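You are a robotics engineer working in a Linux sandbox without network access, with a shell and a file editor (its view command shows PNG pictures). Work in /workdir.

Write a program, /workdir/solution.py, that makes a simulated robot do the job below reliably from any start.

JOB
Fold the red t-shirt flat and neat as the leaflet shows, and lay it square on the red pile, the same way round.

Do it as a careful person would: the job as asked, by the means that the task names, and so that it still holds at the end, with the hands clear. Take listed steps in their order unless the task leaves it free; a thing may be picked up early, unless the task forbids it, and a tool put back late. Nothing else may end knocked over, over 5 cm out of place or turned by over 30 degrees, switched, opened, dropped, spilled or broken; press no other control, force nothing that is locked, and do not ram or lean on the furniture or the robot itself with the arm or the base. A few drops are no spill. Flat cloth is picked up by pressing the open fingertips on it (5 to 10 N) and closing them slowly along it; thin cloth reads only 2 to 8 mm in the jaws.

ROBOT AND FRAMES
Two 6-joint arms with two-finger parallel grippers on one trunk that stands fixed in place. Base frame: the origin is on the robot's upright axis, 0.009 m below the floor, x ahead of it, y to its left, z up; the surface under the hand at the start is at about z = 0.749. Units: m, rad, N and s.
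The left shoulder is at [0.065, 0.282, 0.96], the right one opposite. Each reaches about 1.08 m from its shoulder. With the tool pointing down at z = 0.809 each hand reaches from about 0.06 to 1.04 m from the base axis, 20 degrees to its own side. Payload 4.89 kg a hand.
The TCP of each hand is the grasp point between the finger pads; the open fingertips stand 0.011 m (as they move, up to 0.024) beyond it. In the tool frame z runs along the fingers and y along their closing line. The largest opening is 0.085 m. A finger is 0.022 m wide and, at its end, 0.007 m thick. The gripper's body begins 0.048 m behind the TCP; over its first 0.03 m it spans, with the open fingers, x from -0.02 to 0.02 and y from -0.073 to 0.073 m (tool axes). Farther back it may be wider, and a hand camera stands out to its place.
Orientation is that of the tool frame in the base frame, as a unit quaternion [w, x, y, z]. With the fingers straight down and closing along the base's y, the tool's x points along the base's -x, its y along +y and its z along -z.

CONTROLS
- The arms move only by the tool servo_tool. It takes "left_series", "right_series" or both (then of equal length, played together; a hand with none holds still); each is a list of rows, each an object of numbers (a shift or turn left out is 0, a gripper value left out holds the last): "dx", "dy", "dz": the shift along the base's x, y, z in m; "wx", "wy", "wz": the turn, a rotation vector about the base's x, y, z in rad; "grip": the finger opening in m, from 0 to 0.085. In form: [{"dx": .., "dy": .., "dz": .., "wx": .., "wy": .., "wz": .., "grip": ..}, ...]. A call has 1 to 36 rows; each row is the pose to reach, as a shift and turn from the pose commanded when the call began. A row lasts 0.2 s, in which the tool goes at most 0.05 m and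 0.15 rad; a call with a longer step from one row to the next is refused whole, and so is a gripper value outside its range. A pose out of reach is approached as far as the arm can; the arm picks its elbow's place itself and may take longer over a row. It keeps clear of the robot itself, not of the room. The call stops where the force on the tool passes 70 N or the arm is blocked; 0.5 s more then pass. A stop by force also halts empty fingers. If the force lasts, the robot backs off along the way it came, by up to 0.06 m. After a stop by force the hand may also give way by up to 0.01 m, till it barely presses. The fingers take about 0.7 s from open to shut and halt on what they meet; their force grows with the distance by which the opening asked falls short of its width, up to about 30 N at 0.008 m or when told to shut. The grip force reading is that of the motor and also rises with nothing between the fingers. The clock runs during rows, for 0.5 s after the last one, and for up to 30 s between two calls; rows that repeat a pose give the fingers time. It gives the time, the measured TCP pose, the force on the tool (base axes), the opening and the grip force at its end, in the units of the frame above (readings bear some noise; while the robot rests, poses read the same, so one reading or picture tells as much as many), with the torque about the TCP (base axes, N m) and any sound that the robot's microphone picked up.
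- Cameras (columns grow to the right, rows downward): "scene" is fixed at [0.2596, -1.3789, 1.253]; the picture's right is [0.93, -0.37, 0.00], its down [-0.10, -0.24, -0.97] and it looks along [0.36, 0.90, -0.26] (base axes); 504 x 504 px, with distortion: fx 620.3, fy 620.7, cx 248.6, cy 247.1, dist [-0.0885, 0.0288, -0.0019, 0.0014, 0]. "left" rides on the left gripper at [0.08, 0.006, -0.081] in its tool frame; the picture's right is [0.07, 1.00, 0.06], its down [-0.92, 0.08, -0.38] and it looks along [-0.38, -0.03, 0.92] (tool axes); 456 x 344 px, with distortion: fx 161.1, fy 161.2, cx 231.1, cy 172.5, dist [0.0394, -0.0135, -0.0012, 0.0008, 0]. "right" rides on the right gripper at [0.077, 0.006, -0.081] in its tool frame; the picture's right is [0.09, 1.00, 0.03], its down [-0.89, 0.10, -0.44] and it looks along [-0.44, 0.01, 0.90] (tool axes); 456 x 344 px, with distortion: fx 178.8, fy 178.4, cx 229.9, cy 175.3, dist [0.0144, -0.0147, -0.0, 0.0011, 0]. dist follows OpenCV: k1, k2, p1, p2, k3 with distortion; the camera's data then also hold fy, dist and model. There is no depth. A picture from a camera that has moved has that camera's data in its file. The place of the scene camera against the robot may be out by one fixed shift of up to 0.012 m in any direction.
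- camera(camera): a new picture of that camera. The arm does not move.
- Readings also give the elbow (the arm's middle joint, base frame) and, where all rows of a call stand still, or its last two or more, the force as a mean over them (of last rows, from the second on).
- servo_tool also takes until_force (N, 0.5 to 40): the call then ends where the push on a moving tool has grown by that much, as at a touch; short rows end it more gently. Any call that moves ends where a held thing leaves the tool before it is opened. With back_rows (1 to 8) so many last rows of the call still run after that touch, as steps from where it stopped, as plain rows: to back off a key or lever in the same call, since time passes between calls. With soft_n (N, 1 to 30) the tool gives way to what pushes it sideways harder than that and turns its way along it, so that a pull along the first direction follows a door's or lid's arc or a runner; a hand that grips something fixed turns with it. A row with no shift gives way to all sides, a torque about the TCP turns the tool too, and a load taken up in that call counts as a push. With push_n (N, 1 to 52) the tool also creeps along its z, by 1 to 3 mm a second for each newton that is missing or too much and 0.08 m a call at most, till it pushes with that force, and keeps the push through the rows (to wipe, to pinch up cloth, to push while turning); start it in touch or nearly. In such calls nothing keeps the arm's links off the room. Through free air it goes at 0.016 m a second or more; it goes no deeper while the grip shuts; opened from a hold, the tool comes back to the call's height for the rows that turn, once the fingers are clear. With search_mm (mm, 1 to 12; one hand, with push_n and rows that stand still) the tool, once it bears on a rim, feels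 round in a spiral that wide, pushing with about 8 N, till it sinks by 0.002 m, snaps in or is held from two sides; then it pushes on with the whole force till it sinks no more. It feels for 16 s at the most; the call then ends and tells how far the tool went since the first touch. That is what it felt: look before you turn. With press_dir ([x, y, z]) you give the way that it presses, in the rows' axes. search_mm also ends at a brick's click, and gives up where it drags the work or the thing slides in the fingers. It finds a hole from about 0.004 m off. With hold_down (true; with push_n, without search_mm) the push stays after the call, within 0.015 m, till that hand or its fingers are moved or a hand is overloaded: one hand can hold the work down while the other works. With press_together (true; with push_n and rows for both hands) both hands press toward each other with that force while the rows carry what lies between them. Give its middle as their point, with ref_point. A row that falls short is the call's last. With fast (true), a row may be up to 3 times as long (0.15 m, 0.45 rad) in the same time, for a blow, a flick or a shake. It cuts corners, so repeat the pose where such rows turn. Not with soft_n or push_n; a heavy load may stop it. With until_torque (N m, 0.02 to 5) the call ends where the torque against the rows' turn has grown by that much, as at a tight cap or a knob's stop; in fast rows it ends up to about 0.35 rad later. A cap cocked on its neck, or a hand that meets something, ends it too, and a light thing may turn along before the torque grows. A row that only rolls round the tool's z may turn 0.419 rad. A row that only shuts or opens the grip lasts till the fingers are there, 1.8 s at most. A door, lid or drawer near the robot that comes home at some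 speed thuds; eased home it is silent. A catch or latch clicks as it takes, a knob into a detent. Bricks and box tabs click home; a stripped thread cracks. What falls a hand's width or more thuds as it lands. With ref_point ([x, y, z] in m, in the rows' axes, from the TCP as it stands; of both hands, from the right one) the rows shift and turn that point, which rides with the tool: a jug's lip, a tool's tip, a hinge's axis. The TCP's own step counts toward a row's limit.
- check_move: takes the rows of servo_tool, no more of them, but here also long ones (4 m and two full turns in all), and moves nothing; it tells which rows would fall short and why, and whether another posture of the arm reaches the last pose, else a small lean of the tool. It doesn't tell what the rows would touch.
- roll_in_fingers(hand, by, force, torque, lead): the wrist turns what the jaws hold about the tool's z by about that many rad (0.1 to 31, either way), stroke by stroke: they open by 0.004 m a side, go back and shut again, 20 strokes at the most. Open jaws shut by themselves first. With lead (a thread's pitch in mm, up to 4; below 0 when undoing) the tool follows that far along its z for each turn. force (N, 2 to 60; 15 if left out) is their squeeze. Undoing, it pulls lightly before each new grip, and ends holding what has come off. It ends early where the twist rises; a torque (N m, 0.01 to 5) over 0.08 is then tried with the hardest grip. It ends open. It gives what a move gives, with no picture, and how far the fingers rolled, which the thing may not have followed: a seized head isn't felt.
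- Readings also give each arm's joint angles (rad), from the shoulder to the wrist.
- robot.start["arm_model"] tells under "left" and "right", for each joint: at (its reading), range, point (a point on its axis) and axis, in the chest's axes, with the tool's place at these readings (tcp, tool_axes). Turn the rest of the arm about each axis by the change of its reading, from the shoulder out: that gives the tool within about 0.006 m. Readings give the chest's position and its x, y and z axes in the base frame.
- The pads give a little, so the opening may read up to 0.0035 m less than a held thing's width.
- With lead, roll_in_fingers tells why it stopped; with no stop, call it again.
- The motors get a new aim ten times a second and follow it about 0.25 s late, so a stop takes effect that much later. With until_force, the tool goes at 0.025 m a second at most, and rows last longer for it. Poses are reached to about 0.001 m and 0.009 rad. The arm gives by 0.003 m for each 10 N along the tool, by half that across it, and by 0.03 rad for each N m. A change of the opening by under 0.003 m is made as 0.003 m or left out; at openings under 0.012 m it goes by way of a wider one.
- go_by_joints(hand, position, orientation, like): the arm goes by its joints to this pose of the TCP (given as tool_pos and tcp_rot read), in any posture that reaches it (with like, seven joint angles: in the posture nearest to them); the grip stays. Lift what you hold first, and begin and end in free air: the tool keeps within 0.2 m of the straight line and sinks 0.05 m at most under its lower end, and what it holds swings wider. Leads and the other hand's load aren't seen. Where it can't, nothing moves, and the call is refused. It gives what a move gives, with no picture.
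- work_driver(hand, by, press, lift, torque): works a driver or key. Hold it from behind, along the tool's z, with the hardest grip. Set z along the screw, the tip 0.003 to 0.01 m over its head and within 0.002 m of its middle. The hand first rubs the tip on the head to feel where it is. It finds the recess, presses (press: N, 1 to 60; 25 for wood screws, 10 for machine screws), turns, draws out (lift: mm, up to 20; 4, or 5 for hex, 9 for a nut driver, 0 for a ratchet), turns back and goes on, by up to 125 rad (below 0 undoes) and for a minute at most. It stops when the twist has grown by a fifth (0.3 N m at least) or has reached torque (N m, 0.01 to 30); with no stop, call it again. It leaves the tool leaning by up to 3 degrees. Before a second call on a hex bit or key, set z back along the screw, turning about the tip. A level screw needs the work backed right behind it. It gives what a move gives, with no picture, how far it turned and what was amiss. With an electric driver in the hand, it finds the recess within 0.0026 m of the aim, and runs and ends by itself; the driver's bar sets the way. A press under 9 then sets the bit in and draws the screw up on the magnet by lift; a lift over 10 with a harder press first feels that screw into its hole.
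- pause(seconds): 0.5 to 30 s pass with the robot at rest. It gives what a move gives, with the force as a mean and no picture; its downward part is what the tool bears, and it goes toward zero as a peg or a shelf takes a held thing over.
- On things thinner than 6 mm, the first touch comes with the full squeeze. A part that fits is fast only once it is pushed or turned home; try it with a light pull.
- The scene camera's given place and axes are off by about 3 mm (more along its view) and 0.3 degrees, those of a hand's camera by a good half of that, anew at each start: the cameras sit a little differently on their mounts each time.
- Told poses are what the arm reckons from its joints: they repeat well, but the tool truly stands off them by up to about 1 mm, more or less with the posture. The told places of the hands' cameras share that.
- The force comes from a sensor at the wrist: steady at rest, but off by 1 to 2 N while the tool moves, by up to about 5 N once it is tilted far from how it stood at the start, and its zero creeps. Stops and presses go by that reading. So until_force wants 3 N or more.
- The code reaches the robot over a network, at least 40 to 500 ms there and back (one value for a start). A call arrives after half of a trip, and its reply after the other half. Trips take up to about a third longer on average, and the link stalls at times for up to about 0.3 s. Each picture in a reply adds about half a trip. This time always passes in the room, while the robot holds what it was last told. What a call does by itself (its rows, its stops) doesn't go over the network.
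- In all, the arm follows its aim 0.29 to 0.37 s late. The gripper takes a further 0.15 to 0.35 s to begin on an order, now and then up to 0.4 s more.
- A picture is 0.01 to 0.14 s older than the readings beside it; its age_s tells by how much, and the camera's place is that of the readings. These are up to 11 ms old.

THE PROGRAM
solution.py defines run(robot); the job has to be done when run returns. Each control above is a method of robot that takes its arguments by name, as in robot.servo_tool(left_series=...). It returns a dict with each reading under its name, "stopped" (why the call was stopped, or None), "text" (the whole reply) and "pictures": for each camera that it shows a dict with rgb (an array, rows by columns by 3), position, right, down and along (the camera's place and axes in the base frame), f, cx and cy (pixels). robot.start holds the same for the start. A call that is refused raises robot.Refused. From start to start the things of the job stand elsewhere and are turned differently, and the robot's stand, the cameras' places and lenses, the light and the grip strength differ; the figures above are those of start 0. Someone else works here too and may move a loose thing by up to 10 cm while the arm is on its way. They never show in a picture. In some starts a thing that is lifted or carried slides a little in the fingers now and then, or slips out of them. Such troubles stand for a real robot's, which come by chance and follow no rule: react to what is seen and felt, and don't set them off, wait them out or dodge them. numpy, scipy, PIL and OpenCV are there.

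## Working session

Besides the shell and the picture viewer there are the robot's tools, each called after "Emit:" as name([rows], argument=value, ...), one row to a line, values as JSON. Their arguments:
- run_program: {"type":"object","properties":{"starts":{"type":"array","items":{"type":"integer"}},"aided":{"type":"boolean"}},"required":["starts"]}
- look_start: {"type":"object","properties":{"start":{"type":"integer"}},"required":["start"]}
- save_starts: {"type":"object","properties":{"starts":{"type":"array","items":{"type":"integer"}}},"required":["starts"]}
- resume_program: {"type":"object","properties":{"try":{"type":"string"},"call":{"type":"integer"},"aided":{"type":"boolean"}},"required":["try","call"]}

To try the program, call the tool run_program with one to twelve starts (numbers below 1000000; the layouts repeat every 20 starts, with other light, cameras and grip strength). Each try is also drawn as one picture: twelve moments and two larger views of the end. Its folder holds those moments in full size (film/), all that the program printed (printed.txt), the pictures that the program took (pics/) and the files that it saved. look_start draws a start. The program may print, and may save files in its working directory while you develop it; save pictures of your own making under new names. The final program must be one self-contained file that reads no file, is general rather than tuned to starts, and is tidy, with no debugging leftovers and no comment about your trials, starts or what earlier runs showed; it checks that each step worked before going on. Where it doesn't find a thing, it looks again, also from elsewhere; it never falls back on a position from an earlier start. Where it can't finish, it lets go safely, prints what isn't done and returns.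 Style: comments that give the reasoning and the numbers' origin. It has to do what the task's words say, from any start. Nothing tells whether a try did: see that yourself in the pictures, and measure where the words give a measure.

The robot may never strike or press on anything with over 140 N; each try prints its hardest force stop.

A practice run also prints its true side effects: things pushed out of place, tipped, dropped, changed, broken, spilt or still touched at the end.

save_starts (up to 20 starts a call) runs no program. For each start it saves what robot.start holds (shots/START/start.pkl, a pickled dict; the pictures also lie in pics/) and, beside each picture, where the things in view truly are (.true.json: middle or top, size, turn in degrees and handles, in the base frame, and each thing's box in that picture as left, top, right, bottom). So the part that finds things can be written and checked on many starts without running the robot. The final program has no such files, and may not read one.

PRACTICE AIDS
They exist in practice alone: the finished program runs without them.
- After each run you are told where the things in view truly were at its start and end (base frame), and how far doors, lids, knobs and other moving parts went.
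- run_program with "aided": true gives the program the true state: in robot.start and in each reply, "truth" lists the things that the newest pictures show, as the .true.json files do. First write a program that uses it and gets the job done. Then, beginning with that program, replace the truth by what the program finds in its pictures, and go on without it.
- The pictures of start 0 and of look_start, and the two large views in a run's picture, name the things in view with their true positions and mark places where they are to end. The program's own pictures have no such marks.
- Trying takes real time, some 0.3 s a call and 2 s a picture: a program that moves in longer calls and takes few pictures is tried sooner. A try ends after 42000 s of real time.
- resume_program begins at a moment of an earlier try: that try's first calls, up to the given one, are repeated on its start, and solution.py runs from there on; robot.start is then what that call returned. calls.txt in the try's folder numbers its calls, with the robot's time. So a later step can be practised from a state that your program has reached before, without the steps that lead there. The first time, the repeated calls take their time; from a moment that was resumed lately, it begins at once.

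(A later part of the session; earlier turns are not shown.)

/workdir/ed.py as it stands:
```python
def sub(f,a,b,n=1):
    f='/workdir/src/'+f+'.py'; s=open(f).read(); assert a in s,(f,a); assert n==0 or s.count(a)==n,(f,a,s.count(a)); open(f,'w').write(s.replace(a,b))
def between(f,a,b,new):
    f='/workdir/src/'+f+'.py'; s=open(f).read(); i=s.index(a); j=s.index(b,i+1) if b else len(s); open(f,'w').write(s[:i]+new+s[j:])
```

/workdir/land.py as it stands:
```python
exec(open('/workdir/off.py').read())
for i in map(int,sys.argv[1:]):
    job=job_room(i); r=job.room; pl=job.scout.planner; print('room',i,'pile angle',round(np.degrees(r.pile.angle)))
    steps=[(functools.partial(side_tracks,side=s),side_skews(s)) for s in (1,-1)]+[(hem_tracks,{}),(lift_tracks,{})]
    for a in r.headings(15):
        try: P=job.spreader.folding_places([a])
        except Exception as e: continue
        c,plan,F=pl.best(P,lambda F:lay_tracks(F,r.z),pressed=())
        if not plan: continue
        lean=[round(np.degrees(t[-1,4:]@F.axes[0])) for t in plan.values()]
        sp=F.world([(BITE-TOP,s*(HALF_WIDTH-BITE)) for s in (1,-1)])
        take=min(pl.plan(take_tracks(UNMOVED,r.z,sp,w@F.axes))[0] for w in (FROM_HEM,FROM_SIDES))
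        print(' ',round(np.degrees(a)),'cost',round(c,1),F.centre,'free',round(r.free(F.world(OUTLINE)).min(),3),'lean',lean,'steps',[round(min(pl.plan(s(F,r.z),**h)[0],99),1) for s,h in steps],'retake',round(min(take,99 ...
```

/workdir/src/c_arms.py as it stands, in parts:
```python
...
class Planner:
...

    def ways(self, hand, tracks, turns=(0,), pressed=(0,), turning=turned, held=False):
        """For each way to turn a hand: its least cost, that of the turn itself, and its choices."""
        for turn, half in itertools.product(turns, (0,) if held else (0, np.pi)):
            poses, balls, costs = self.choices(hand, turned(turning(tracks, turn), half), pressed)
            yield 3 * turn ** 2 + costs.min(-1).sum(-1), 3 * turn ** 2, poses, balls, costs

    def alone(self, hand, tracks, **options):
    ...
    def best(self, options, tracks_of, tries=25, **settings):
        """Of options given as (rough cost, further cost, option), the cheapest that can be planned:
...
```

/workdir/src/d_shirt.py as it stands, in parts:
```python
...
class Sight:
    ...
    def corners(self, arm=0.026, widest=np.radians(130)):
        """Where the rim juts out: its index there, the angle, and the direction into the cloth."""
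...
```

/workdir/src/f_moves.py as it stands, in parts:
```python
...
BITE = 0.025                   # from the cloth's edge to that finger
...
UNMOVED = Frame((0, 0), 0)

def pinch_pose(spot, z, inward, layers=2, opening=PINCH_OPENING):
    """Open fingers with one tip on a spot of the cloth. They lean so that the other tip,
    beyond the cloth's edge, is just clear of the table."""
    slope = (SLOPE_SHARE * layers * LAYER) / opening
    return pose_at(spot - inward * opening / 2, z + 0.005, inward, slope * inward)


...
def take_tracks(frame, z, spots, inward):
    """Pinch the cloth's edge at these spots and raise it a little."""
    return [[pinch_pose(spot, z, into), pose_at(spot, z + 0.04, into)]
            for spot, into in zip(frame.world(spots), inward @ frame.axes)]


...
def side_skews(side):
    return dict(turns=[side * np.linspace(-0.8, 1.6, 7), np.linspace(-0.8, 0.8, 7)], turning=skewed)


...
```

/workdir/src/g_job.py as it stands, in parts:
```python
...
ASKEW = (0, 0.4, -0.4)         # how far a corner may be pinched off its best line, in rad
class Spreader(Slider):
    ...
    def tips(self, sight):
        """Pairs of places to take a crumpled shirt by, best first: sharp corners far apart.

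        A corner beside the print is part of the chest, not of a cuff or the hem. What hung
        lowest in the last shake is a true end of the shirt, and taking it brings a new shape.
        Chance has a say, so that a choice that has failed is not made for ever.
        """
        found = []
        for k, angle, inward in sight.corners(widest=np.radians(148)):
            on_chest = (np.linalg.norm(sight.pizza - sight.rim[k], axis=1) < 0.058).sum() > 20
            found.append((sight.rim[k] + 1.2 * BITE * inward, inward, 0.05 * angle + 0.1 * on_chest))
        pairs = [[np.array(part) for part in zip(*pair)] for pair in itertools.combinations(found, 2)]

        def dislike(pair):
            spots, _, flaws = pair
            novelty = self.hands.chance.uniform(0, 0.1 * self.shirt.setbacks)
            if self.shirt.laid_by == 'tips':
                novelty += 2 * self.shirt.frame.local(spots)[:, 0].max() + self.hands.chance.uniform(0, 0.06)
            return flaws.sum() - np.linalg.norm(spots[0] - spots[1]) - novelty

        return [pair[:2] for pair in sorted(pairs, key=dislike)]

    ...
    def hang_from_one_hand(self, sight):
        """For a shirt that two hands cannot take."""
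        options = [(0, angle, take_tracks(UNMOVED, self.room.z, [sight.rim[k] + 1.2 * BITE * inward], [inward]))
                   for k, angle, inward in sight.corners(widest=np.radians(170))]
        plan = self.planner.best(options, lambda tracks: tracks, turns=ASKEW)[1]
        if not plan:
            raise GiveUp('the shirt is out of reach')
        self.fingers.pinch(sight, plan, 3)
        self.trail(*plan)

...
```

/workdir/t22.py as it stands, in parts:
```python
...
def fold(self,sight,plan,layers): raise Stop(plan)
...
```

View /workdir/v/a.png

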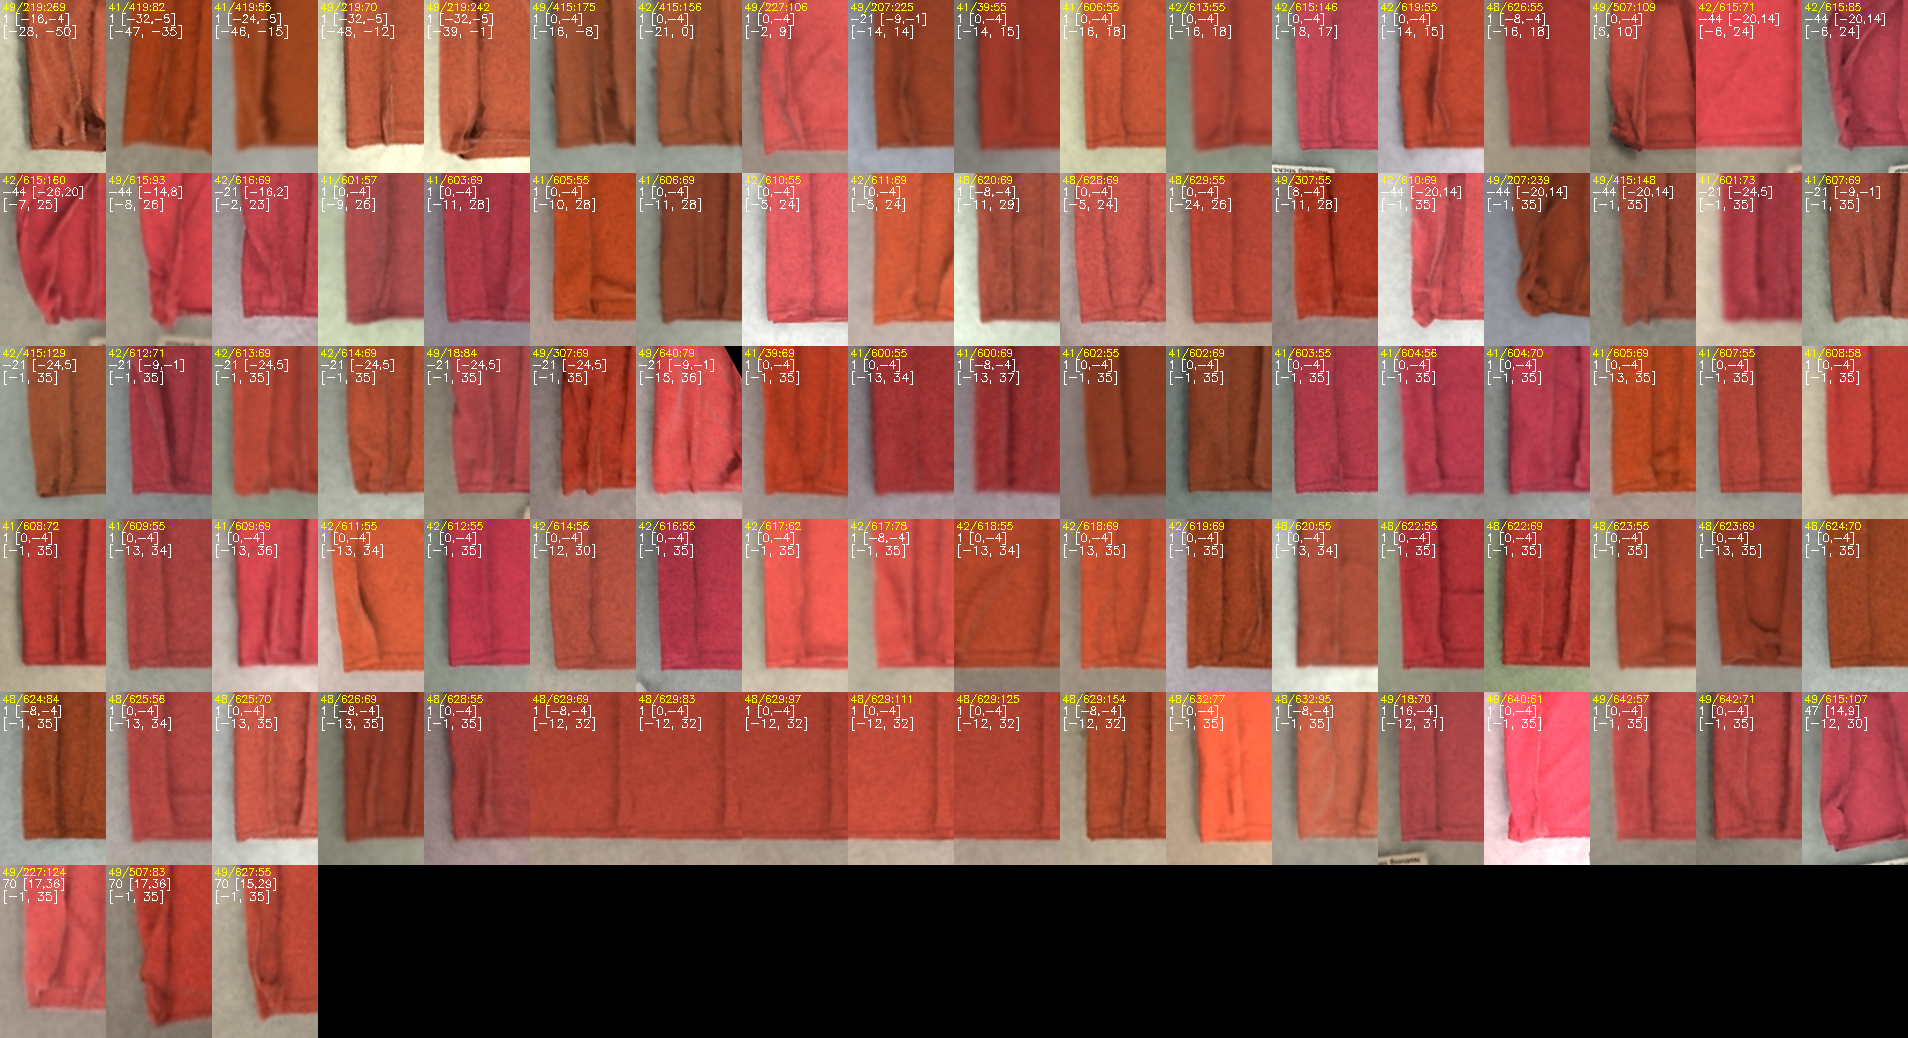

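```bash
cd /workdir && cat > e.py <<'EOF'
from ed import *
sub('c_arms','turning=turned, held=False):','turning=turned, reluctance=3, held=False):')
sub('c_arms','''            yield 3 * turn ** 2 + costs.min(-1).sum(-1), 3 * turn ** 2, poses, balls, costs
''','''            turn_cost = reluctance * turn ** 2
            yield turn_cost + costs.min(-1).sum(-1), turn_cost, poses, balls, costs
''')
sub('f_moves','''    return dict(turns=[side * np.linspace(-0.8, 1.6, 7), np.linspace(-0.8, 0.8, 7)], turning=skewed)
''','''    """The same for a side fold. Turned far toward the collar, the pinch at the hem would take a pleat
    in place of a free edge, and the flap would then not turn over."""
    return dict(turns=[side * np.array([0, -0.2, -0.4, 0.4, 0.8]), (0, -0.4, -0.8, 0.4, 0.8)],
                turning=skewed, reluctance=15)
''')
# bite by the corner's angle
sub('g_job','''            found.append((sight.rim[k] + 1.2 * BITE * inward, inward, 0.05 * angle + 0.1 * on_chest))
''','''            found.append((sight.rim[k] + corner_bite(angle) * inward, inward, 0.05 * angle + 0.1 * on_chest))
''')
sub('g_job','''        options = [(0, angle, take_tracks(UNMOVED, self.room.z, [sight.rim[k] + 1.2 * BITE * inward], [inward]))
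                   for k, angle, inward in sight.corners(widest=np.radians(170))]
        plan = self.planner.best(options, lambda tracks: tracks, turns=ASKEW)[1]
''','''        options = [(0, angle, ([sight.rim[k] + corner_bite(angle) * inward], [inward]))
                   for k, angle, inward in sight.corners(widest=np.radians(170))]
        plan = self.planner.best(options, lambda corner: take_tracks(UNMOVED, self.room.z, *corner), turns=ASKEW)[1]
''')
sub('f_moves','''def pinch_pose(''','''def corner_bite(angle):
    """The bite along a corner's middle line: a sharp corner needs more for the finger to stand on
    cloth, while at a blunt one more would catch what lies behind it."""
    return BITE * min(0.85 / np.sin(angle / 2), 1.2)


def pinch_pose(''')
EOF
python3 e.py; export OMP_NUM_THREADS=1; (timeout 570 python3 land.py 227 207 638 > d1.txt & timeout 570 python3 land.py 615 19 7 > d2.txt; wait); cat d1.txt d2.txt | sed 's/np.float64//g'
```

```text
room 227 pile angle -23
  110 cost 60.1 [ 0.758 -0.035] free -0.094 lean [-33, 20] steps [99, (8.9), 99, (1.5)] retake 99
  125 cost 41.0 [ 0.762 -0.078] free -0.07 lean [-45, 2] steps [(8.3), (8.7), 99, (1.9)] retake 99
  140 cost 31.7 [ 0.7   -0.106] free -0.096 lean [15, -45] steps [(4.6), (2.3), 99, (0.2)] retake 99
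  156 cost 37.3 [ 0.761 -0.079] free -0.07 lean [13, -46] steps [(8.0), (11.0), 99, (0.2)] retake 7.2
  170 cost 50.0 [ 0.818 -0.01 ] free -0.065 lean [-15, -45] steps [(7.0), 99, 99, (0.2)] retake 6.0
  186 cost 64.9 [ 0.845 -0.072] free -0.038 lean [-32, -28] steps [99, 99, 99, (0.3)] retake 6.8
  200 cost 63.7 [ 0.849 -0.115] free -0.023 lean [-45, -11] steps [99, 99, 99, (0.3)] retake 99
  216 cost 66.1 [ 0.826 -0.097] free -0.048 lean [-55, 8] steps [99, 99, 99, (0.3)] retake 99
  230 cost 61.7 [ 0.808 -0.12 ] free -0.024 lean [-39, 24] steps [99, 99, 99, (0.5)] retake 99
  246 cost 36.0 [ 0.808 -0.121] free 0.013 lean [-33, 24] steps [99, (0.5), 99, (0.9)] retake 99
  261 cost 71.2 [ 0.809 -0.121] free -0.028 lean [-17, 24] steps [99, 99, 99, (1.6)] retake 99
room 207 pile angle -25
  95 cost 73.1 [ 0.766 -0.099] free -0.127 lean [-29, 24] steps [99, (10.8), 99, (1.7)] retake 99
  110 cost 61.1 [ 0.766 -0.099] free -0.094 lean [-33, 20] steps [99, (8.0), 99, (3.7)] retake 99
  125 cost 55.4 [ 0.807 -0.095] free -0.07 lean [-57, 1] steps [(1.9), 99, 99, (8.7)] retake 99
  140 cost 81.5 [ 0.703 -0.127] free -0.126 lean [20, -45] steps [99, 99, 99, (0.2)] retake 99
  155 cost 51.6 [ 0.726 -0.147] free -0.1 lean [13, -46] steps [(3.0), 99, 99, (0.3)] retake 6.2
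  170 cost 53.8 [ 0.825 -0.074] free -0.065 lean [-15, -57] steps [(7.9), 99, 99, (1.6)] retake 10.4
  185 cost 65.9 [ 0.833 -0.159] free -0.038 lean [-32, -40] steps [99, 99, 99, (1.6)] retake 8.5
  200 cost 63.7 [ 0.856 -0.179] free -0.023 lean [-45, -21] steps [99, 99, 99, (0.8)] retake 99
  215 cost 64.2 [ 0.834 -0.161] free -0.048 lean [-42, 9] steps [99, 99, 99, (0.3)] retake 99
  230 cost 37.5 [ 0.838 -0.203] free 0.006 lean [-37, 17] steps [99, (1.5), 99, (0.9)] retake 99
  245 cost 36.9 [ 0.815 -0.185] free 0.013 lean [-26, 24] steps [99, (0.7), 99, (1.3)] retake 99
  260 cost 73.0 [ 0.835 -0.162] free -0.028 lean [-17, 24] steps [99, 99, 99, (2.0)] retake 99
room 638 pile angle -53
  88 cost 78.3 [0.773 0.012] free -0.127 lean [9, -23] steps [99, (16.2), 99, (2.0)] retake 99
  103 cost 58.6 [ 0.75  -0.009] free -0.094 lean [15, -32] steps [99, (8.8), 99, (1.1)] retake 99
  118 cost 53.5 [ 0.706 -0.05 ] free -0.1 lean [7, -40] steps [99, (3.1), 99, (0.7)] retake 99
  133 cost 52.7 [0.793 0.032] free -0.096 lean [2, -53] steps [(1.8), 99, 99, (0.3)] retake 99
  148 cost 52.4 [0.814 0.052] free -0.1 lean [0, -57] steps [(2.0), 99, 99, (0.2)] retake 99
  163 cost 49.3 [0.812 0.009] free -0.065 lean [-30, -46] steps [(5.7), 99, 99, (0.2)] retake 7.9
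  178 cost 66.9 [0.812 0.008] free -0.098 lean [-33, -31] steps [(17.8), 99, 99, (0.2)] retake 99
  193 cost 66.9 [ 0.767 -0.076] free -0.083 lean [-32, -14] steps [99, 99, 99, (0.2)] retake 99
  223 cost 77.8 [0.771 0.007] free -0.114 lean [-55, 24] steps [99, 99, 99, (0.3)] retake 99
room 615 pile angle -66
  89 cost 78.6 [0.818 0.105] free -0.097 lean [17, -11] steps [99, 99, 99, (2.5)] retake 99
  104 cost 68.4 [0.796 0.084] free -0.064 lean [20, -29] steps [99, 99, 99, (1.3)] retake 99
  119 cost 44.9 [0.773 0.063] free -0.07 lean [0, -37] steps [(1.3), 99, 99, (0.6)] retake 99
  134 cost 47.9 [0.752 0.085] free -0.096 lean [0, -28] steps [(0.4), 99, 99, (0.3)] retake 4.5
  149 cost 50.8 [0.837 0.125] free -0.07 lean [-15, -56] steps [(5.9), 99, 99, (0.3)] retake 99
  164 cost 50.0 [0.815 0.103] free -0.065 lean [-31, -32] steps [(6.0), 99, 99, (0.2)] retake 6.5
  179 cost 60.6 [0.772 0.061] free -0.098 lean [-33, -15] steps [(12.7), 99, 99, (0.2)] retake 6.2
  194 cost 76.6 [0.772 0.06 ] free -0.113 lean [-31, 3] steps [99, 99, 99, (0.2)] retake 99
  209 cost 75.3 [0.772 0.06 ] free -0.108 lean [-46, 14] steps [99, 99, 99, (0.3)] retake 99
room 19 pile angle 14
  145 cost 82.7 [0.84  0.139] free -0.124 lean [8, -54] steps [99, 99, 99, (0.3)] retake 99
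  160 cost 78.8 [0.875 0.196] free -0.1 lean [-21, -57] steps [99, 99, 99, (1.7)] retake 99
  174 cost 70.0 [ 0.854 -0.014] free -0.096 lean [-30, -45] steps [(19.4), 99, 99, (0.9)] retake 12.6
  190 cost 74.5 [ 0.843 -0.134] free -0.1 lean [-32, -26] steps [99, 99, 99, (0.8)] retake 8.2
  205 cost 81.3 [ 0.819 -0.072] free -0.125 lean [-45, 2] steps [99, 99, 99, (0.2)] retake 99
  264 cost 83.9 [ 0.845 -0.136] free -0.114 lean [-22, 24] steps [99, 99, 99, (3.3)] retake 3.4
room 7 pile angle -23
  50 cost 75.9 [ 0.726 -0.202] free -0.084 lean [1, -29] steps [99, 99, 99, (0.6)] retake 0.9
  66 cost 68.8 [ 0.749 -0.221] free -0.078 lean [-15, 0] steps [99, 99, 99, (1.1)] retake 0.8
  80 cost 68.0 [ 0.79  -0.216] free -0.053 lean [-27, 14] steps [99, 99, 99, (1.5)] retake 1.8
  96 cost 46.4 [ 0.832 -0.212] free -0.007 lean [-49, 8] steps [(2.0), 99, 99, (3.7)] retake 99
  111 cost 47.9 [ 0.723 -0.202] free -0.064 lean [-44, 20] steps [99, (1.8), 99, (3.1)] retake 8.3
  125 cost 56.7 [ 0.7   -0.183] free -0.1 lean [-58, 18] steps [99, (0.7), 99, (4.6)] retake 99
  140 cost 81.1 [ 0.657 -0.187] free -0.126 lean [24, -46] steps [99, 99, 99, (0.2)] retake 11.4
  156 cost 49.3 [ 0.737 -0.138] free -0.1 lean [19, -46] steps [(0.8), 99, 99, (0.3)] retake 9.6
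  171 cost 47.5 [ 0.779 -0.134] free -0.065 lean [0, -44] steps [(5.0), 99, 99, (0.4)] retake 5.4
  186 cost 44.2 [ 0.81  -0.238] free -0.008 lean [-18, -38] steps [99, (5.0), 99, (2.0)] retake 99
  200 cost 44.3 [ 0.852 -0.235] free 0.007 lean [-44, -19] steps [99, (6.5), 99, (1.6)] retake 99
  216 cost 37.5 [ 0.815 -0.282] free 0.012 lean [-27, 17] steps [99, (3.3), 99, (0.9)] retake 99
  230 cost 35.8 [ 0.811 -0.24 ] free 0.006 lean [-24, 24] steps [99, (1.5), 99, (0.7)] retake 99
  246 cost 35.7 [ 0.75  -0.268] free 0.013 lean [-7, 24] steps [99, (0.7), 99, (1.2)] retake 2.4
  261 cost 72.7 [ 0.827 -0.175] free -0.028 lean [-14, 24] steps [99, 99, 99, (2.1)] retake 99
```

```bash
cd /workdir && wc -l src/* && cat src/g_job* | sed -n 1,420p
```

```text
    85 src/a_head.py
   250 src/b_vision.py
    66 src/base0.py
   585 src/c_arms.py
   153 src/d_shirt.py
    46 src/dev.py
    11 src/e1.py
    11 src/e2.py
    81 src/e3.py
     8 src/e4.py
   177 src/e_scout.py
   178 src/f_moves.py
   716 src/g_job.py
    16 src/x1.py
    52 src/x2.py
    18 src/x3.py
    40 src/x4.py
    32 src/x5.py
    22 src/x6.py
    38 src/x7.py
  2585 total


# ---------------------------------------------------------------- handling cloth

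HELD_WIDTH = 0.001             # empty jaws read 0; the task gives 2 mm at least for cloth
WHOLE_CREASE = 0.005           # all eight layers read 6 to 8 mm in the jaws, four about 4 mm
BRISK = 0.08                   # m a row, for lifting
DOWN = [0, 0, -1]


class Fingers:
    """Pressing, pinching and letting go."""

    def __init__(self, hands, scout):
        self.hands, self.scout, self.room = hands, scout, hands.room

    def holding(self):
        return [hand for hand in HANDS if HELD_WIDTH < self.hands.width(hand) < 0.028]

    def touching_height(self, pose, opening, thickness):
        """A pose's height when the higher finger meets the cloth or the lower one the table."""
        tool_x, tool_y, tool_z = np.abs(rotation_of(pose)[2])
        return (self.room.z + max(thickness - tool_y * opening / 2, tool_y * (opening / 2 + 0.007))
                + 0.011 * tool_x - tip_rise(opening) * tool_z)

    def press(self, sight, plan, opening, thickness, force):
        """Set the open fingertips on the cloth, after a last look that it has not been moved."""
        hands = self.hands
        poses = {hand: track[0].copy() for hand, track in plan.items()}
        _, above = self.scout.planner.plan([[raised(pose, HOVER)] for pose in poses.values()],
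                                           pressed=(), orders=[tuple(plan)], held=True)
        hands.go({hand: track[0] for hand, track in above.items()}, opening, plan)
        if sight:
            self.scout.check_unmoved(sight, poses)
        unloaded = {hand: hands.force(hand)[2] for hand in poses}
        for pose in poses.values():
            pose[2] = self.touching_height(pose, opening, thickness) - 0.001
        hands.follow({hand: [raised(pose, 0.025), pose] for hand, pose in poses.items()}, [ROW_SHIFT, 0.013])
        for rows in (3, 3, 5, 8, 12, 20):
            if all(hands.force(hand)[2] - unloaded[hand] > 2.5 for hand in poses):
                return
            hands.play({hand: np.array([hands.pose[hand]] * rows) for hand in poses}, push_n=force, press_dir=DOWN)
        raise Setback('the fingertips met nothing')

    def pinch(self, sight, plan, layers, opening=PINCH_OPENING):
        """Take the cloth's edge at the start of each hand's track.

        One finger presses on the cloth and stays there while the other, just clear of the
        table, sweeps the edge up against it. So the rest of the shirt does not move. With no
        sight of an edge, both fingers close on the spot between them.
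        """
        hands = self.hands
        sweeps = dict.fromkeys(plan, np.zeros(6))
        for hand, track in plan.items() if sight else ():
            closing = rotation_of(track[0])[:, 1]
            inward = np.sign(np.diff(sight.depth(track[0][:2] + np.outer((-0.02, 0.02), closing[:2]))))
            sweeps[hand] = np.r_[inward * closing * opening / 2, 0, 0, 0]
        self.press(sight, plan, opening, layers * LAYER, PRESS_N)
        # The fingers lag the arm by about a row.
        shut, moved = np.array([[0, 0, 1, 2, 3, 4, 5, 5], [0, 0, 0, 1, 2, 3, 4, 5]]) / 5
        hands.play({hand: hands.pose[hand] + np.outer(moved, sweeps[hand]) for hand in plan},
                   opening * (1 - shut), push_n=PRESS_N, press_dir=DOWN)
        self.check_hold(plan)

    def slide(self, sight, plan, thickness, force):
        """Press on something with the fingers wide apart and take it along the tracks."""
        hands = self.hands
        self.press(sight, plan, WIDE_OPEN, thickness, force)
        level = {}
        for hand, track in plan.items():
            heights = np.array([self.touching_height(pose, WIDE_OPEN, thickness) for pose in track])
            level[hand] = np.c_[track[:, :2], hands.pose[hand][2] + heights - heights[0], track[:, 3:]][1:]
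        hands.follow(level, 0.02, push_n=force, press_dir=DOWN)

    def check_hold(self, plan):
        if set(self.holding()) != set(plan):
            raise Setback('a hand has no cloth in it')

    def let_go(self, holders, opening=0.03):
        """Open at least that far and draw the fingers back along themselves, then up, as far as there is room."""
        hands = self.hands
        tracks = hands.within_reach({hand: [hands.pose[hand], *withdrawn(hands.pose[hand])] for hand in holders})
        rows = hands.blend(tracks, [ROW_SHIFT, 0.023, ROW_SHIFT])
        gaps = hands.clearance(rows)
        roomy = np.minimum.accumulate(gaps) > min(gaps[0], 0) - 0.005
        hands.play(hands.eased({hand: poses[roomy] for hand, poses in rows.items()}),
                   np.clip(max(map(hands.width, holders)), opening, WIDE_OPEN))


def stages_of(plan, first, last=None):
    return {hand: track[first:last] for hand, track in plan.items()}


class Shirt:
    """What is remembered about the shirt from one look to the next."""

    def __init__(self):
        self.frame = None          # where it was last laid
        self.laid_by = None        # 'tips' or 'hem'
        self.hem_lays = 0          # since it was last shaken or lay smooth
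        self.slides = 0            # since it was last lifted
        self.setbacks = 0          # in a row


class Skill:
    """A part of the job. All parts share the robot and what is known of the room and the shirt."""

    def __init__(self, fingers, shirt):
        self.fingers, self.shirt, self.scout = fingers, shirt, fingers.scout
        self.hands, self.room, self.planner = fingers.hands, fingers.room, fingers.scout.planner


# ---------------------------------------------------------------- sliding the shirt within reach

SLIDE_COST = 6.0               # what it is worth not to have to shift the shirt or the pile
LONGEST_PUSH = 0.22            # flat cloth buckles when 0.27 m of it are pushed ahead of the fingers


class Slider(Skill):
    """The skill that the others build on: where a step is out of reach, the shirt is slid first."""

    def slide_plan(self, outline, frames):
        """How to press on a shirt so that it follows these frames without buckling, or None."""
        room, planner, rim = self.room, self.planner, outline[::8]
        passed = np.array([frame.world(rim) for frame in frames])
        if room.clear(passed[1:]).min() < -0.01 or room.hanging(passed[1:]).max() > OVERHANG + 0.02:
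            return None
        settings = dict(pressed=range(len(frames)))
        closings = np.radians([90, 45, 135, 0])
        if np.linalg.norm(rim - rim.mean(0), axis=1).max() < 0.18:
            return planner.best([(0, 0, closing) for closing in closings],
                                lambda closing: [slide_track(frames, room.z, rim.mean(0), closing)], **settings)[1]
        spots = rim.mean(0) + lattice(*[np.arange(-0.28, 0.29, 0.04)] * 2).reshape(-1, 2)
        spots = spots[[cv2.pointPolygonTest(rim.astype(np.float32), tuple(spot), True) > 0.05 for spot in spots]]
        if len(spots) < 2:
            return None
        tracks = np.array([[slide_track(frames, room.z, spot, closing) for closing in closings] for spot in spots])
        left, right = (planner.alone(hand, tracks, **settings) for hand in HANDS)
        # For each spot and bit of the rim: how far that is pushed ahead of it, or borne along beside it.
        way = angle_of((frames[2].local(passed[3]) - frames[2].local(passed[1])).T)
        ahead, aside = (dot(rim - spots[:, None], heading(angle).T) for angle in (way, way + np.pi / 2))
        burdens = np.maximum(ahead, 0.7 * np.abs(aside))
        options = []
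        for k, j in itertools.permutations(range(len(spots)), 2):
            burden, crossed = np.minimum(burdens[k], burdens[j]).max(), (spots[j] - spots[k]) @ frames[2].axes[:, 1]
            if burden < LONGEST_PUSH and np.linalg.norm(spots[k] - spots[j]) > 0.15:
                options.append((left[k].min() + right[j].min(), 40 * burden + 5 * crossed,
                                [tracks[k, left[k].argmin()], tracks[j, right[j].argmin()]]))
        return planner.best(options, lambda pair: pair, tries=4, **settings)[1]

    def slide_goals(self, frame, outline, step, worth=IMPOSSIBLE, **settings):
        """Places for the shirt where a step costs less than `worth`, the way there included; best first."""
        room, planner, pivot = self.room, self.planner, outline.mean(0)
        # An open shirt wrinkles when it is turned; creases stiffen a folded one.
        limpness = 12 if cv2.contourArea(outline.astype(np.float32)) > 0.62 * SHIRT_AREA else 2.5
        goals = {}
        for turn in np.radians(sorted(range(-168, 181, 12), key=abs)):
            if len(goals) > 2 and limpness * abs(turn) > min(goals.values()):
                break
            places, costs = room.places(outline, [frame.angle + turn])
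            costs += [limpness * abs(turn) + 8 * np.linalg.norm(at.world(pivot) - frame.world(pivot)) for at in places]
            places, costs = places[costs < worth], costs[costs < worth]
            cost, _, place = planner.best(zip(planner.step_costs(places, step, **settings), costs, places),
                                          lambda place: step(place, room.z), tries=5, **settings)
            if cost < min(worth, IMPOSSIBLE):
                goals[place] = cost
        return sorted(goals, key=goals.get)

    def bring_within_reach(self, sight, frame, outline, step, pile=None, **settings):
        """Slide the shirt as far toward a good place for a step as the hands can go with it.
        `pile` is where the pile is going to stand then. Gives the shirt's new frame, or None."""
        pivot = outline.mean(0)
        with self.room.imagine(pile=pile or self.room.pile):
            goals = self.slide_goals(frame, outline, step, **settings)
        for some in (goals[:3], goals[3:]):
            for share, goal in itertools.product((1, 0.6, 0.35, 0.2), some):
                frames = on_the_way(frame, goal, np.linspace(0, share, 5), pivot)
                plan = self.slide_plan(outline, frames)
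                if plan:
                    self.fingers.slide(sight, plan, LAYER * min(2 * SHIRT_AREA / sight.area, 8), 5)
                    self.scout.shirt_at = frames[-1].world(pivot)
                    return frames[-1]
        return None

    def fetch(self, sight, step, **settings):
        """Slide a shirt that is not yet in order, if a few slides have not been spent on that already.

        `step` gets the frame that takes points of the table to where their cloth would then be.
        """
        shirt = self.shirt
        shirt.slides += 1
        moved = shirt.slides < 5 and self.bring_within_reach(sight, UNMOVED, sight.rim, step, **settings)
        if moved and shirt.frame:
            shirt.frame = Frame(moved.world(shirt.frame.centre), shirt.frame.angle + moved.angle)
        return bool(moved)

    def slide_for(self, sight, state, step, **settings):
        """Slide the shirt, folded as far as `state` says, toward where a step can be done.
        False if there is no such place."""
        self.shirt.slides += 1
        frame = self.bring_within_reach(sight, self.shirt.frame, folded_outline(*state), step, **settings)
        self.shirt.frame = frame or self.shirt.frame
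        return bool(frame)


# ---------------------------------------------------------------- spreading it face down

SHAKEN_OUTLINE = resample(np.array([(-TOP, 0.29), (TOP - 0.05, HALF_WIDTH), (TOP - 0.05, -HALF_WIDTH), (-TOP, -0.29)]))
WELL_LAID = 0.026              # a smooth shirt's outline fits within 22 mm
ASKEW = (0, 0.4, -0.4)         # how far a corner may be pinched off its best line, in rad


class Spreader(Slider):
    """Shakes the heap out till the hem shows, and lays the shirt down by that."""

    def tips(self, sight):
        """Pairs of places to take a crumpled shirt by, best first: sharp corners far apart.

        A corner beside the print is part of the chest, not of a cuff or the hem. What hung
        lowest in the last shake is a true end of the shirt, and taking it brings a new shape.
        Chance has a say, so that a choice that has failed is not made for ever.
        """
        found = []
        for k, angle, inward in sight.corners(widest=np.radians(148)):
            on_chest = (np.linalg.norm(sight.pizza - sight.rim[k], axis=1) < 0.058).sum() > 20
            found.append((sight.rim[k] + corner_bite(angle) * inward, inward, 0.05 * angle + 0.1 * on_chest))
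        pairs = [[np.array(part) for part in zip(*pair)] for pair in itertools.combinations(found, 2)]

        def dislike(pair):
            spots, _, flaws = pair
            novelty = self.hands.chance.uniform(0, 0.1 * self.shirt.setbacks)
            if self.shirt.laid_by == 'tips':
                novelty += 2 * self.shirt.frame.local(spots)[:, 0].max() + self.hands.chance.uniform(0, 0.06)
            return flaws.sum() - np.linalg.norm(spots[0] - spots[1]) - novelty

        return [pair[:2] for pair in sorted(pairs, key=dislike)]

    def lift(self, sight, plan, layers, frame, by):
        """Pinch the shirt and carry it to where it hangs free, ready to be laid out in a frame."""
        self.fingers.pinch(sight, plan, layers)
        self.shirt.frame, self.shirt.laid_by, self.shirt.slides = frame, by, 0
        self.scout.shirt_at = frame.centre
        self.hands.follow(stages_of(plan, 1, 5), [0.02, BRISK, BRISK, BRISK])
        self.fingers.check_hold(plan)

    def shaking_places(self):
        """Options for laying down a shirt that hangs from two tips: a frame, and how far the hands may part."""
        room, planner = self.room, self.planner
        frames, further = room.places(SHAKEN_OUTLINE, room.headings(15))
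        # Where the table is too short for the widest hold, a slacker one still opens the heap.
        holds = WIDEST_HOLD * np.array([1, 0.8])
        rough = np.transpose([planner.step_costs(frames, functools.partial(lay_tracks, span=hold), pressed=())
                              for hold in holds])
        frames, further, rough = (part[rough.min(1) < IMPOSSIBLE] for part in (frames, further, rough))
        # What trails some 0.3 m behind the hands is to be taken next.
        further += np.minimum(20, planner.step_costs(frames, lambda frame, z: take_tracks(
            frame, z, [(0.08, 0.17), (0.08, -0.17)], [(-1, 0)] * 2)))
        # It should also hang over the table, in case it slips, and have room to turn out wide.
        outposts = [(-0.1, 0.3), (-0.1, -0.3), (TOP + 0.06, 0)]
        further += [20 * np.maximum(0.08 - room.free(frame.world(outposts)), 0).sum()
                    + 2 * abs(frame.axes[1] @ unit(frame.centre)) for frame in frames]
        return [(rough[k, j], further[k] + 100 * (WIDEST_HOLD - hold), frame, hold)
                for (k, frame), (j, hold) in itertools.product(enumerate(frames), enumerate(holds))]

    def shake_out(self, sight):
        """Take two tips, pull the cloth taut between them and lay it down again."""
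        hands, planner, z = self.hands, self.planner, self.room.z
        places = self.shaking_places()
        for rank, (spots, inward) in enumerate(self.tips(sight)[:6]):
            take = take_tracks(UNMOVED, z, spots, inward)
            if planner.plan(take, turns=ASKEW)[0] > IMPOSSIBLE:
                if rank == 0 and self.fetch(sight, lambda moved, z: take_tracks(moved, z, spots, inward)):
                    return
                continue
            span, line = max(np.linalg.norm(spots[0] - spots[1]) - 0.02, 0.33), angle_of(spots[0] - spots[1])
            options = [(rough, further + 0.5 * abs(wrap(frame.angle + order * np.pi / 2 - line)),
                        (frame, take[::order], min(span, hold), hold))
                       for rough, further, frame, hold in places for order in (1, -1)]
            _, plan, option = planner.best(options, lambda option: shake_tracks(z, *option), turns=ASKEW)
            if plan:
                break
        else:
            return self.hang_from_one_hand(sight)
        self.shirt.hem_lays = 0
        self.lift(sight, plan, 3, option[0], 'tips')
        hands.follow(stages_of(plan, 5, 6), 0.005, until_force=4)
        # The cloth takes about 130 N a metre, so 24 mm less leaves 1 N of pull.
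        span = np.linalg.norm((hands.pose['left'] - hands.pose['right'])[:2]) - 0.024
        tracks = np.array(lay_tracks(self.shirt.frame, z, span))
        tracks[..., 3] = [track[5:9, 3] for track in plan.values()]
        hands.follow(planner.demand(tracks, pressed=(), orders=[tuple(plan)], held=True))
        self.fingers.let_go(plan)

    def hang_from_one_hand(self, sight):
        """For a shirt that two hands cannot take."""
        options = [(0, angle, ([sight.rim[k] + corner_bite(angle) * inward], [inward]))
                   for k, angle, inward in sight.corners(widest=np.radians(170))]
        plan = self.planner.best(options, lambda corner: take_tracks(UNMOVED, self.room.z, *corner), turns=ASKEW)[1]
        if not plan:
            raise GiveUp('the shirt is out of reach')
        self.fingers.pinch(sight, plan, 3)
        self.trail(*plan)

    def trail(self, hand):
        """Lay a shirt that hangs from one hand down at length, where both its ends can be taken."""
        room, planner = self.room, self.planner
        frames, further = room.places(resample(Frame((0, 0), 0, (0.64, 0.24)).corners()), room.headings(30))
        further += np.minimum(20, planner.step_costs(frames, lambda frame, z: take_tracks(
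            frame, z, [(TOP, 0), (-TOP, 0)], [(-1, 0), (1, 0)])))
        _, plan, frame = planner.best([(0, cost, frame) for cost, frame in zip(further, frames)],
                                      lambda frame: lay_tracks(frame, room.z, 0)[:1],
                                      tries=100, pressed=(), orders=[(hand,)])
        if not plan:
            raise GiveUp('there is no place within reach to lay the shirt down')
        self.shirt.laid_by, self.shirt.hem_lays, self.shirt.slides = None, 0, 0
        self.scout.shirt_at = frame.centre
        self.hands.go({hand: plan[hand][0]}, None, plan)
        self.hands.follow(stages_of(plan, 1))
        self.fingers.let_go(plan)

    def folding_places(self, angles, spots=None):
        """Options for laying the shirt by its hem, with what the steps that follow would cost there."""
        room, planner = self.room, self.planner
        frames, narrow = room.places(OUTLINE, angles, spots)
        rough = planner.step_costs(frames, lay_tracks, pressed=())
        frames, narrow, rough = (part[rough < IMPOSSIBLE] for part in (frames, narrow, rough))
        # With the collar pointing the pile's way, the arms would cross in turning the shirt over.
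        narrow += [SLIDE_COST * (frame.axes[0] @ room.pile.axes[0] > 0.15) for frame in frames]
        steps = [(functools.partial(side_tracks, side=side), side_skews(side)) for side in (1, -1)]
        steps += [(hem_tracks, {}), (lift_tracks, {})]
        # A step that is out of reach costs a slide, which suits the shirt less while it lies open.
        most = SLIDE_COST * np.array([4, 4, 1, 1])
        costs = np.transpose([planner.step_costs(frames, step, **how) for step, how in steps]).clip(max=most)
        # The rough costs ignore the other arm, so the promising places are planned in full.
        best = np.inf
        for k in np.argsort(rough + narrow + costs.sum(1)):
            if rough[k] + narrow[k] + costs[k].sum() < best + 1.5:
                rough[k] = planner.plan(lay_tracks(frames[k], room.z), pressed=())[0]
                planned = [planner.plan(step(frames[k], room.z), **how)[0] for step, how in steps]
                costs[k] = np.minimum(planned, most)
                best = min(best, rough[k] + narrow[k] + costs[k].sum())
        return list(zip(rough, narrow + costs.sum(1), frames))

    def places_around(self, frame):
        """Options between those of the coarse search. In a tight corner a centimetre can save a slide."""
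        shifts = lattice(*[np.linspace(-0.06, 0.06, 11)] * 2).reshape(-1, 2)
        return self.folding_places(frame.angle + np.radians(np.arange(-10, 11, 5)), frame.world(OUTLINE.mean(0) + shifts))

    def lay_by_hem(self, sight, hem):
        """Take the hem's corners, let the shirt hang and lay it face down."""
        planner, z = self.planner, self.room.z
        lying = Frame(hem.mean(0), angle_of(hem[1] - hem[0]) + np.pi / 2)
        up, left = lying.axes
        spots = np.array([within_edges(sight, corner + BITE * (up - side * left), side * left, -up)
                          for corner, side in zip(hem, (1, -1))])
        way = -1 if sight.shows_front(up) else 1

        def tracks(frame, moved=UNMOVED):
            return joined(take_tracks(moved, z, spots, FROM_HEM @ lying.axes),
                          lay_tracks(frame, z, closing=way * FROM_HEM)[::way], 2)

        def choose(options):
            return planner.best([(rough, further + 1 - way * up @ frame.axes[0], frame)
                                 for rough, further, frame in options], tracks, **HEM_SKEWS)

        angles, places = self.room.headings(15), []
        handy = way * up @ heading(angles) > -0.3
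        for some in (angles[handy], angles[~handy]):
            found = self.folding_places(some)
            places += found
            cost, plan, frame = choose(found)
            if plan and cost > 3 * SLIDE_COST:
                cost, plan, frame = min((cost, plan, frame), choose(self.places_around(frame)), key=lambda best: best[0])
            if plan:
                self.shirt.hem_lays += 1
                self.lift(sight, plan, 2, frame, 'hem')
                self.hands.follow(stages_of(plan, 5))
                self.fingers.let_go(plan)
                return
        # A shirt that happens to lie flat and face down can be folded where it is.
        frame, misfit = sight.fit(OUTLINE, Frame(lying.world((TOP, 0)), lying.angle), self.room.table)
        if way > 0 and misfit < WELL_LAID:
            self.shirt.frame, self.shirt.laid_by = frame, 'hem'
            return
        frame = planner.best(places, lambda frame: lay_tracks(frame, z), pressed=())[2]
        if not frame:
            raise GiveUp('too little of the table is within reach to spread the shirt')
        if not self.fetch(sight, lambda moved, z: tracks(frame, moved), **HEM_SKEWS):
            self.shake_out(sight)


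# ---------------------------------------------------------------- folding it

# How far the shirt is folded: which sides are in, and whether the hem is up.
FLAT, SIDES_IN, HALVED = ((), False), ((1, -1), False), ((1, -1), True)
STATES = (FLAT, ((1,), False), ((-1,), False), SIDES_IN, HALVED)


class Folder(Slider):
    """The leaflet's three folds."""

    def recognise(self, sight):
        """How far the shirt is folded, or None if it is not in order.

        A twisted shirt does not fit within 50 mm. A flat one that is neither twisted nor well
        laid is worth laying once more, unless it had to be slid: it would be again.
        """
        shirt = self.shirt
        best = (0.035, None, shirt.frame)
        for state in STATES if shirt.laid_by == 'hem' else ():
            outline = folded_outline(*state)
            if 0.8 - OVERHANG < sight.area / cv2.contourArea(outline.astype(np.float32)) < 1.25:
                frame, misfit = sight.fit(outline, shirt.frame, self.room.table)
                if misfit < best[0]:
                    best = (misfit, state, frame)
        misfit, state, shirt.frame = best
        if misfit < WELL_LAID:
            shirt.hem_lays = 0
        return None if state == FLAT and misfit > WELL_LAID and shirt.hem_lays < 2 and not shirt.slides else state
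```

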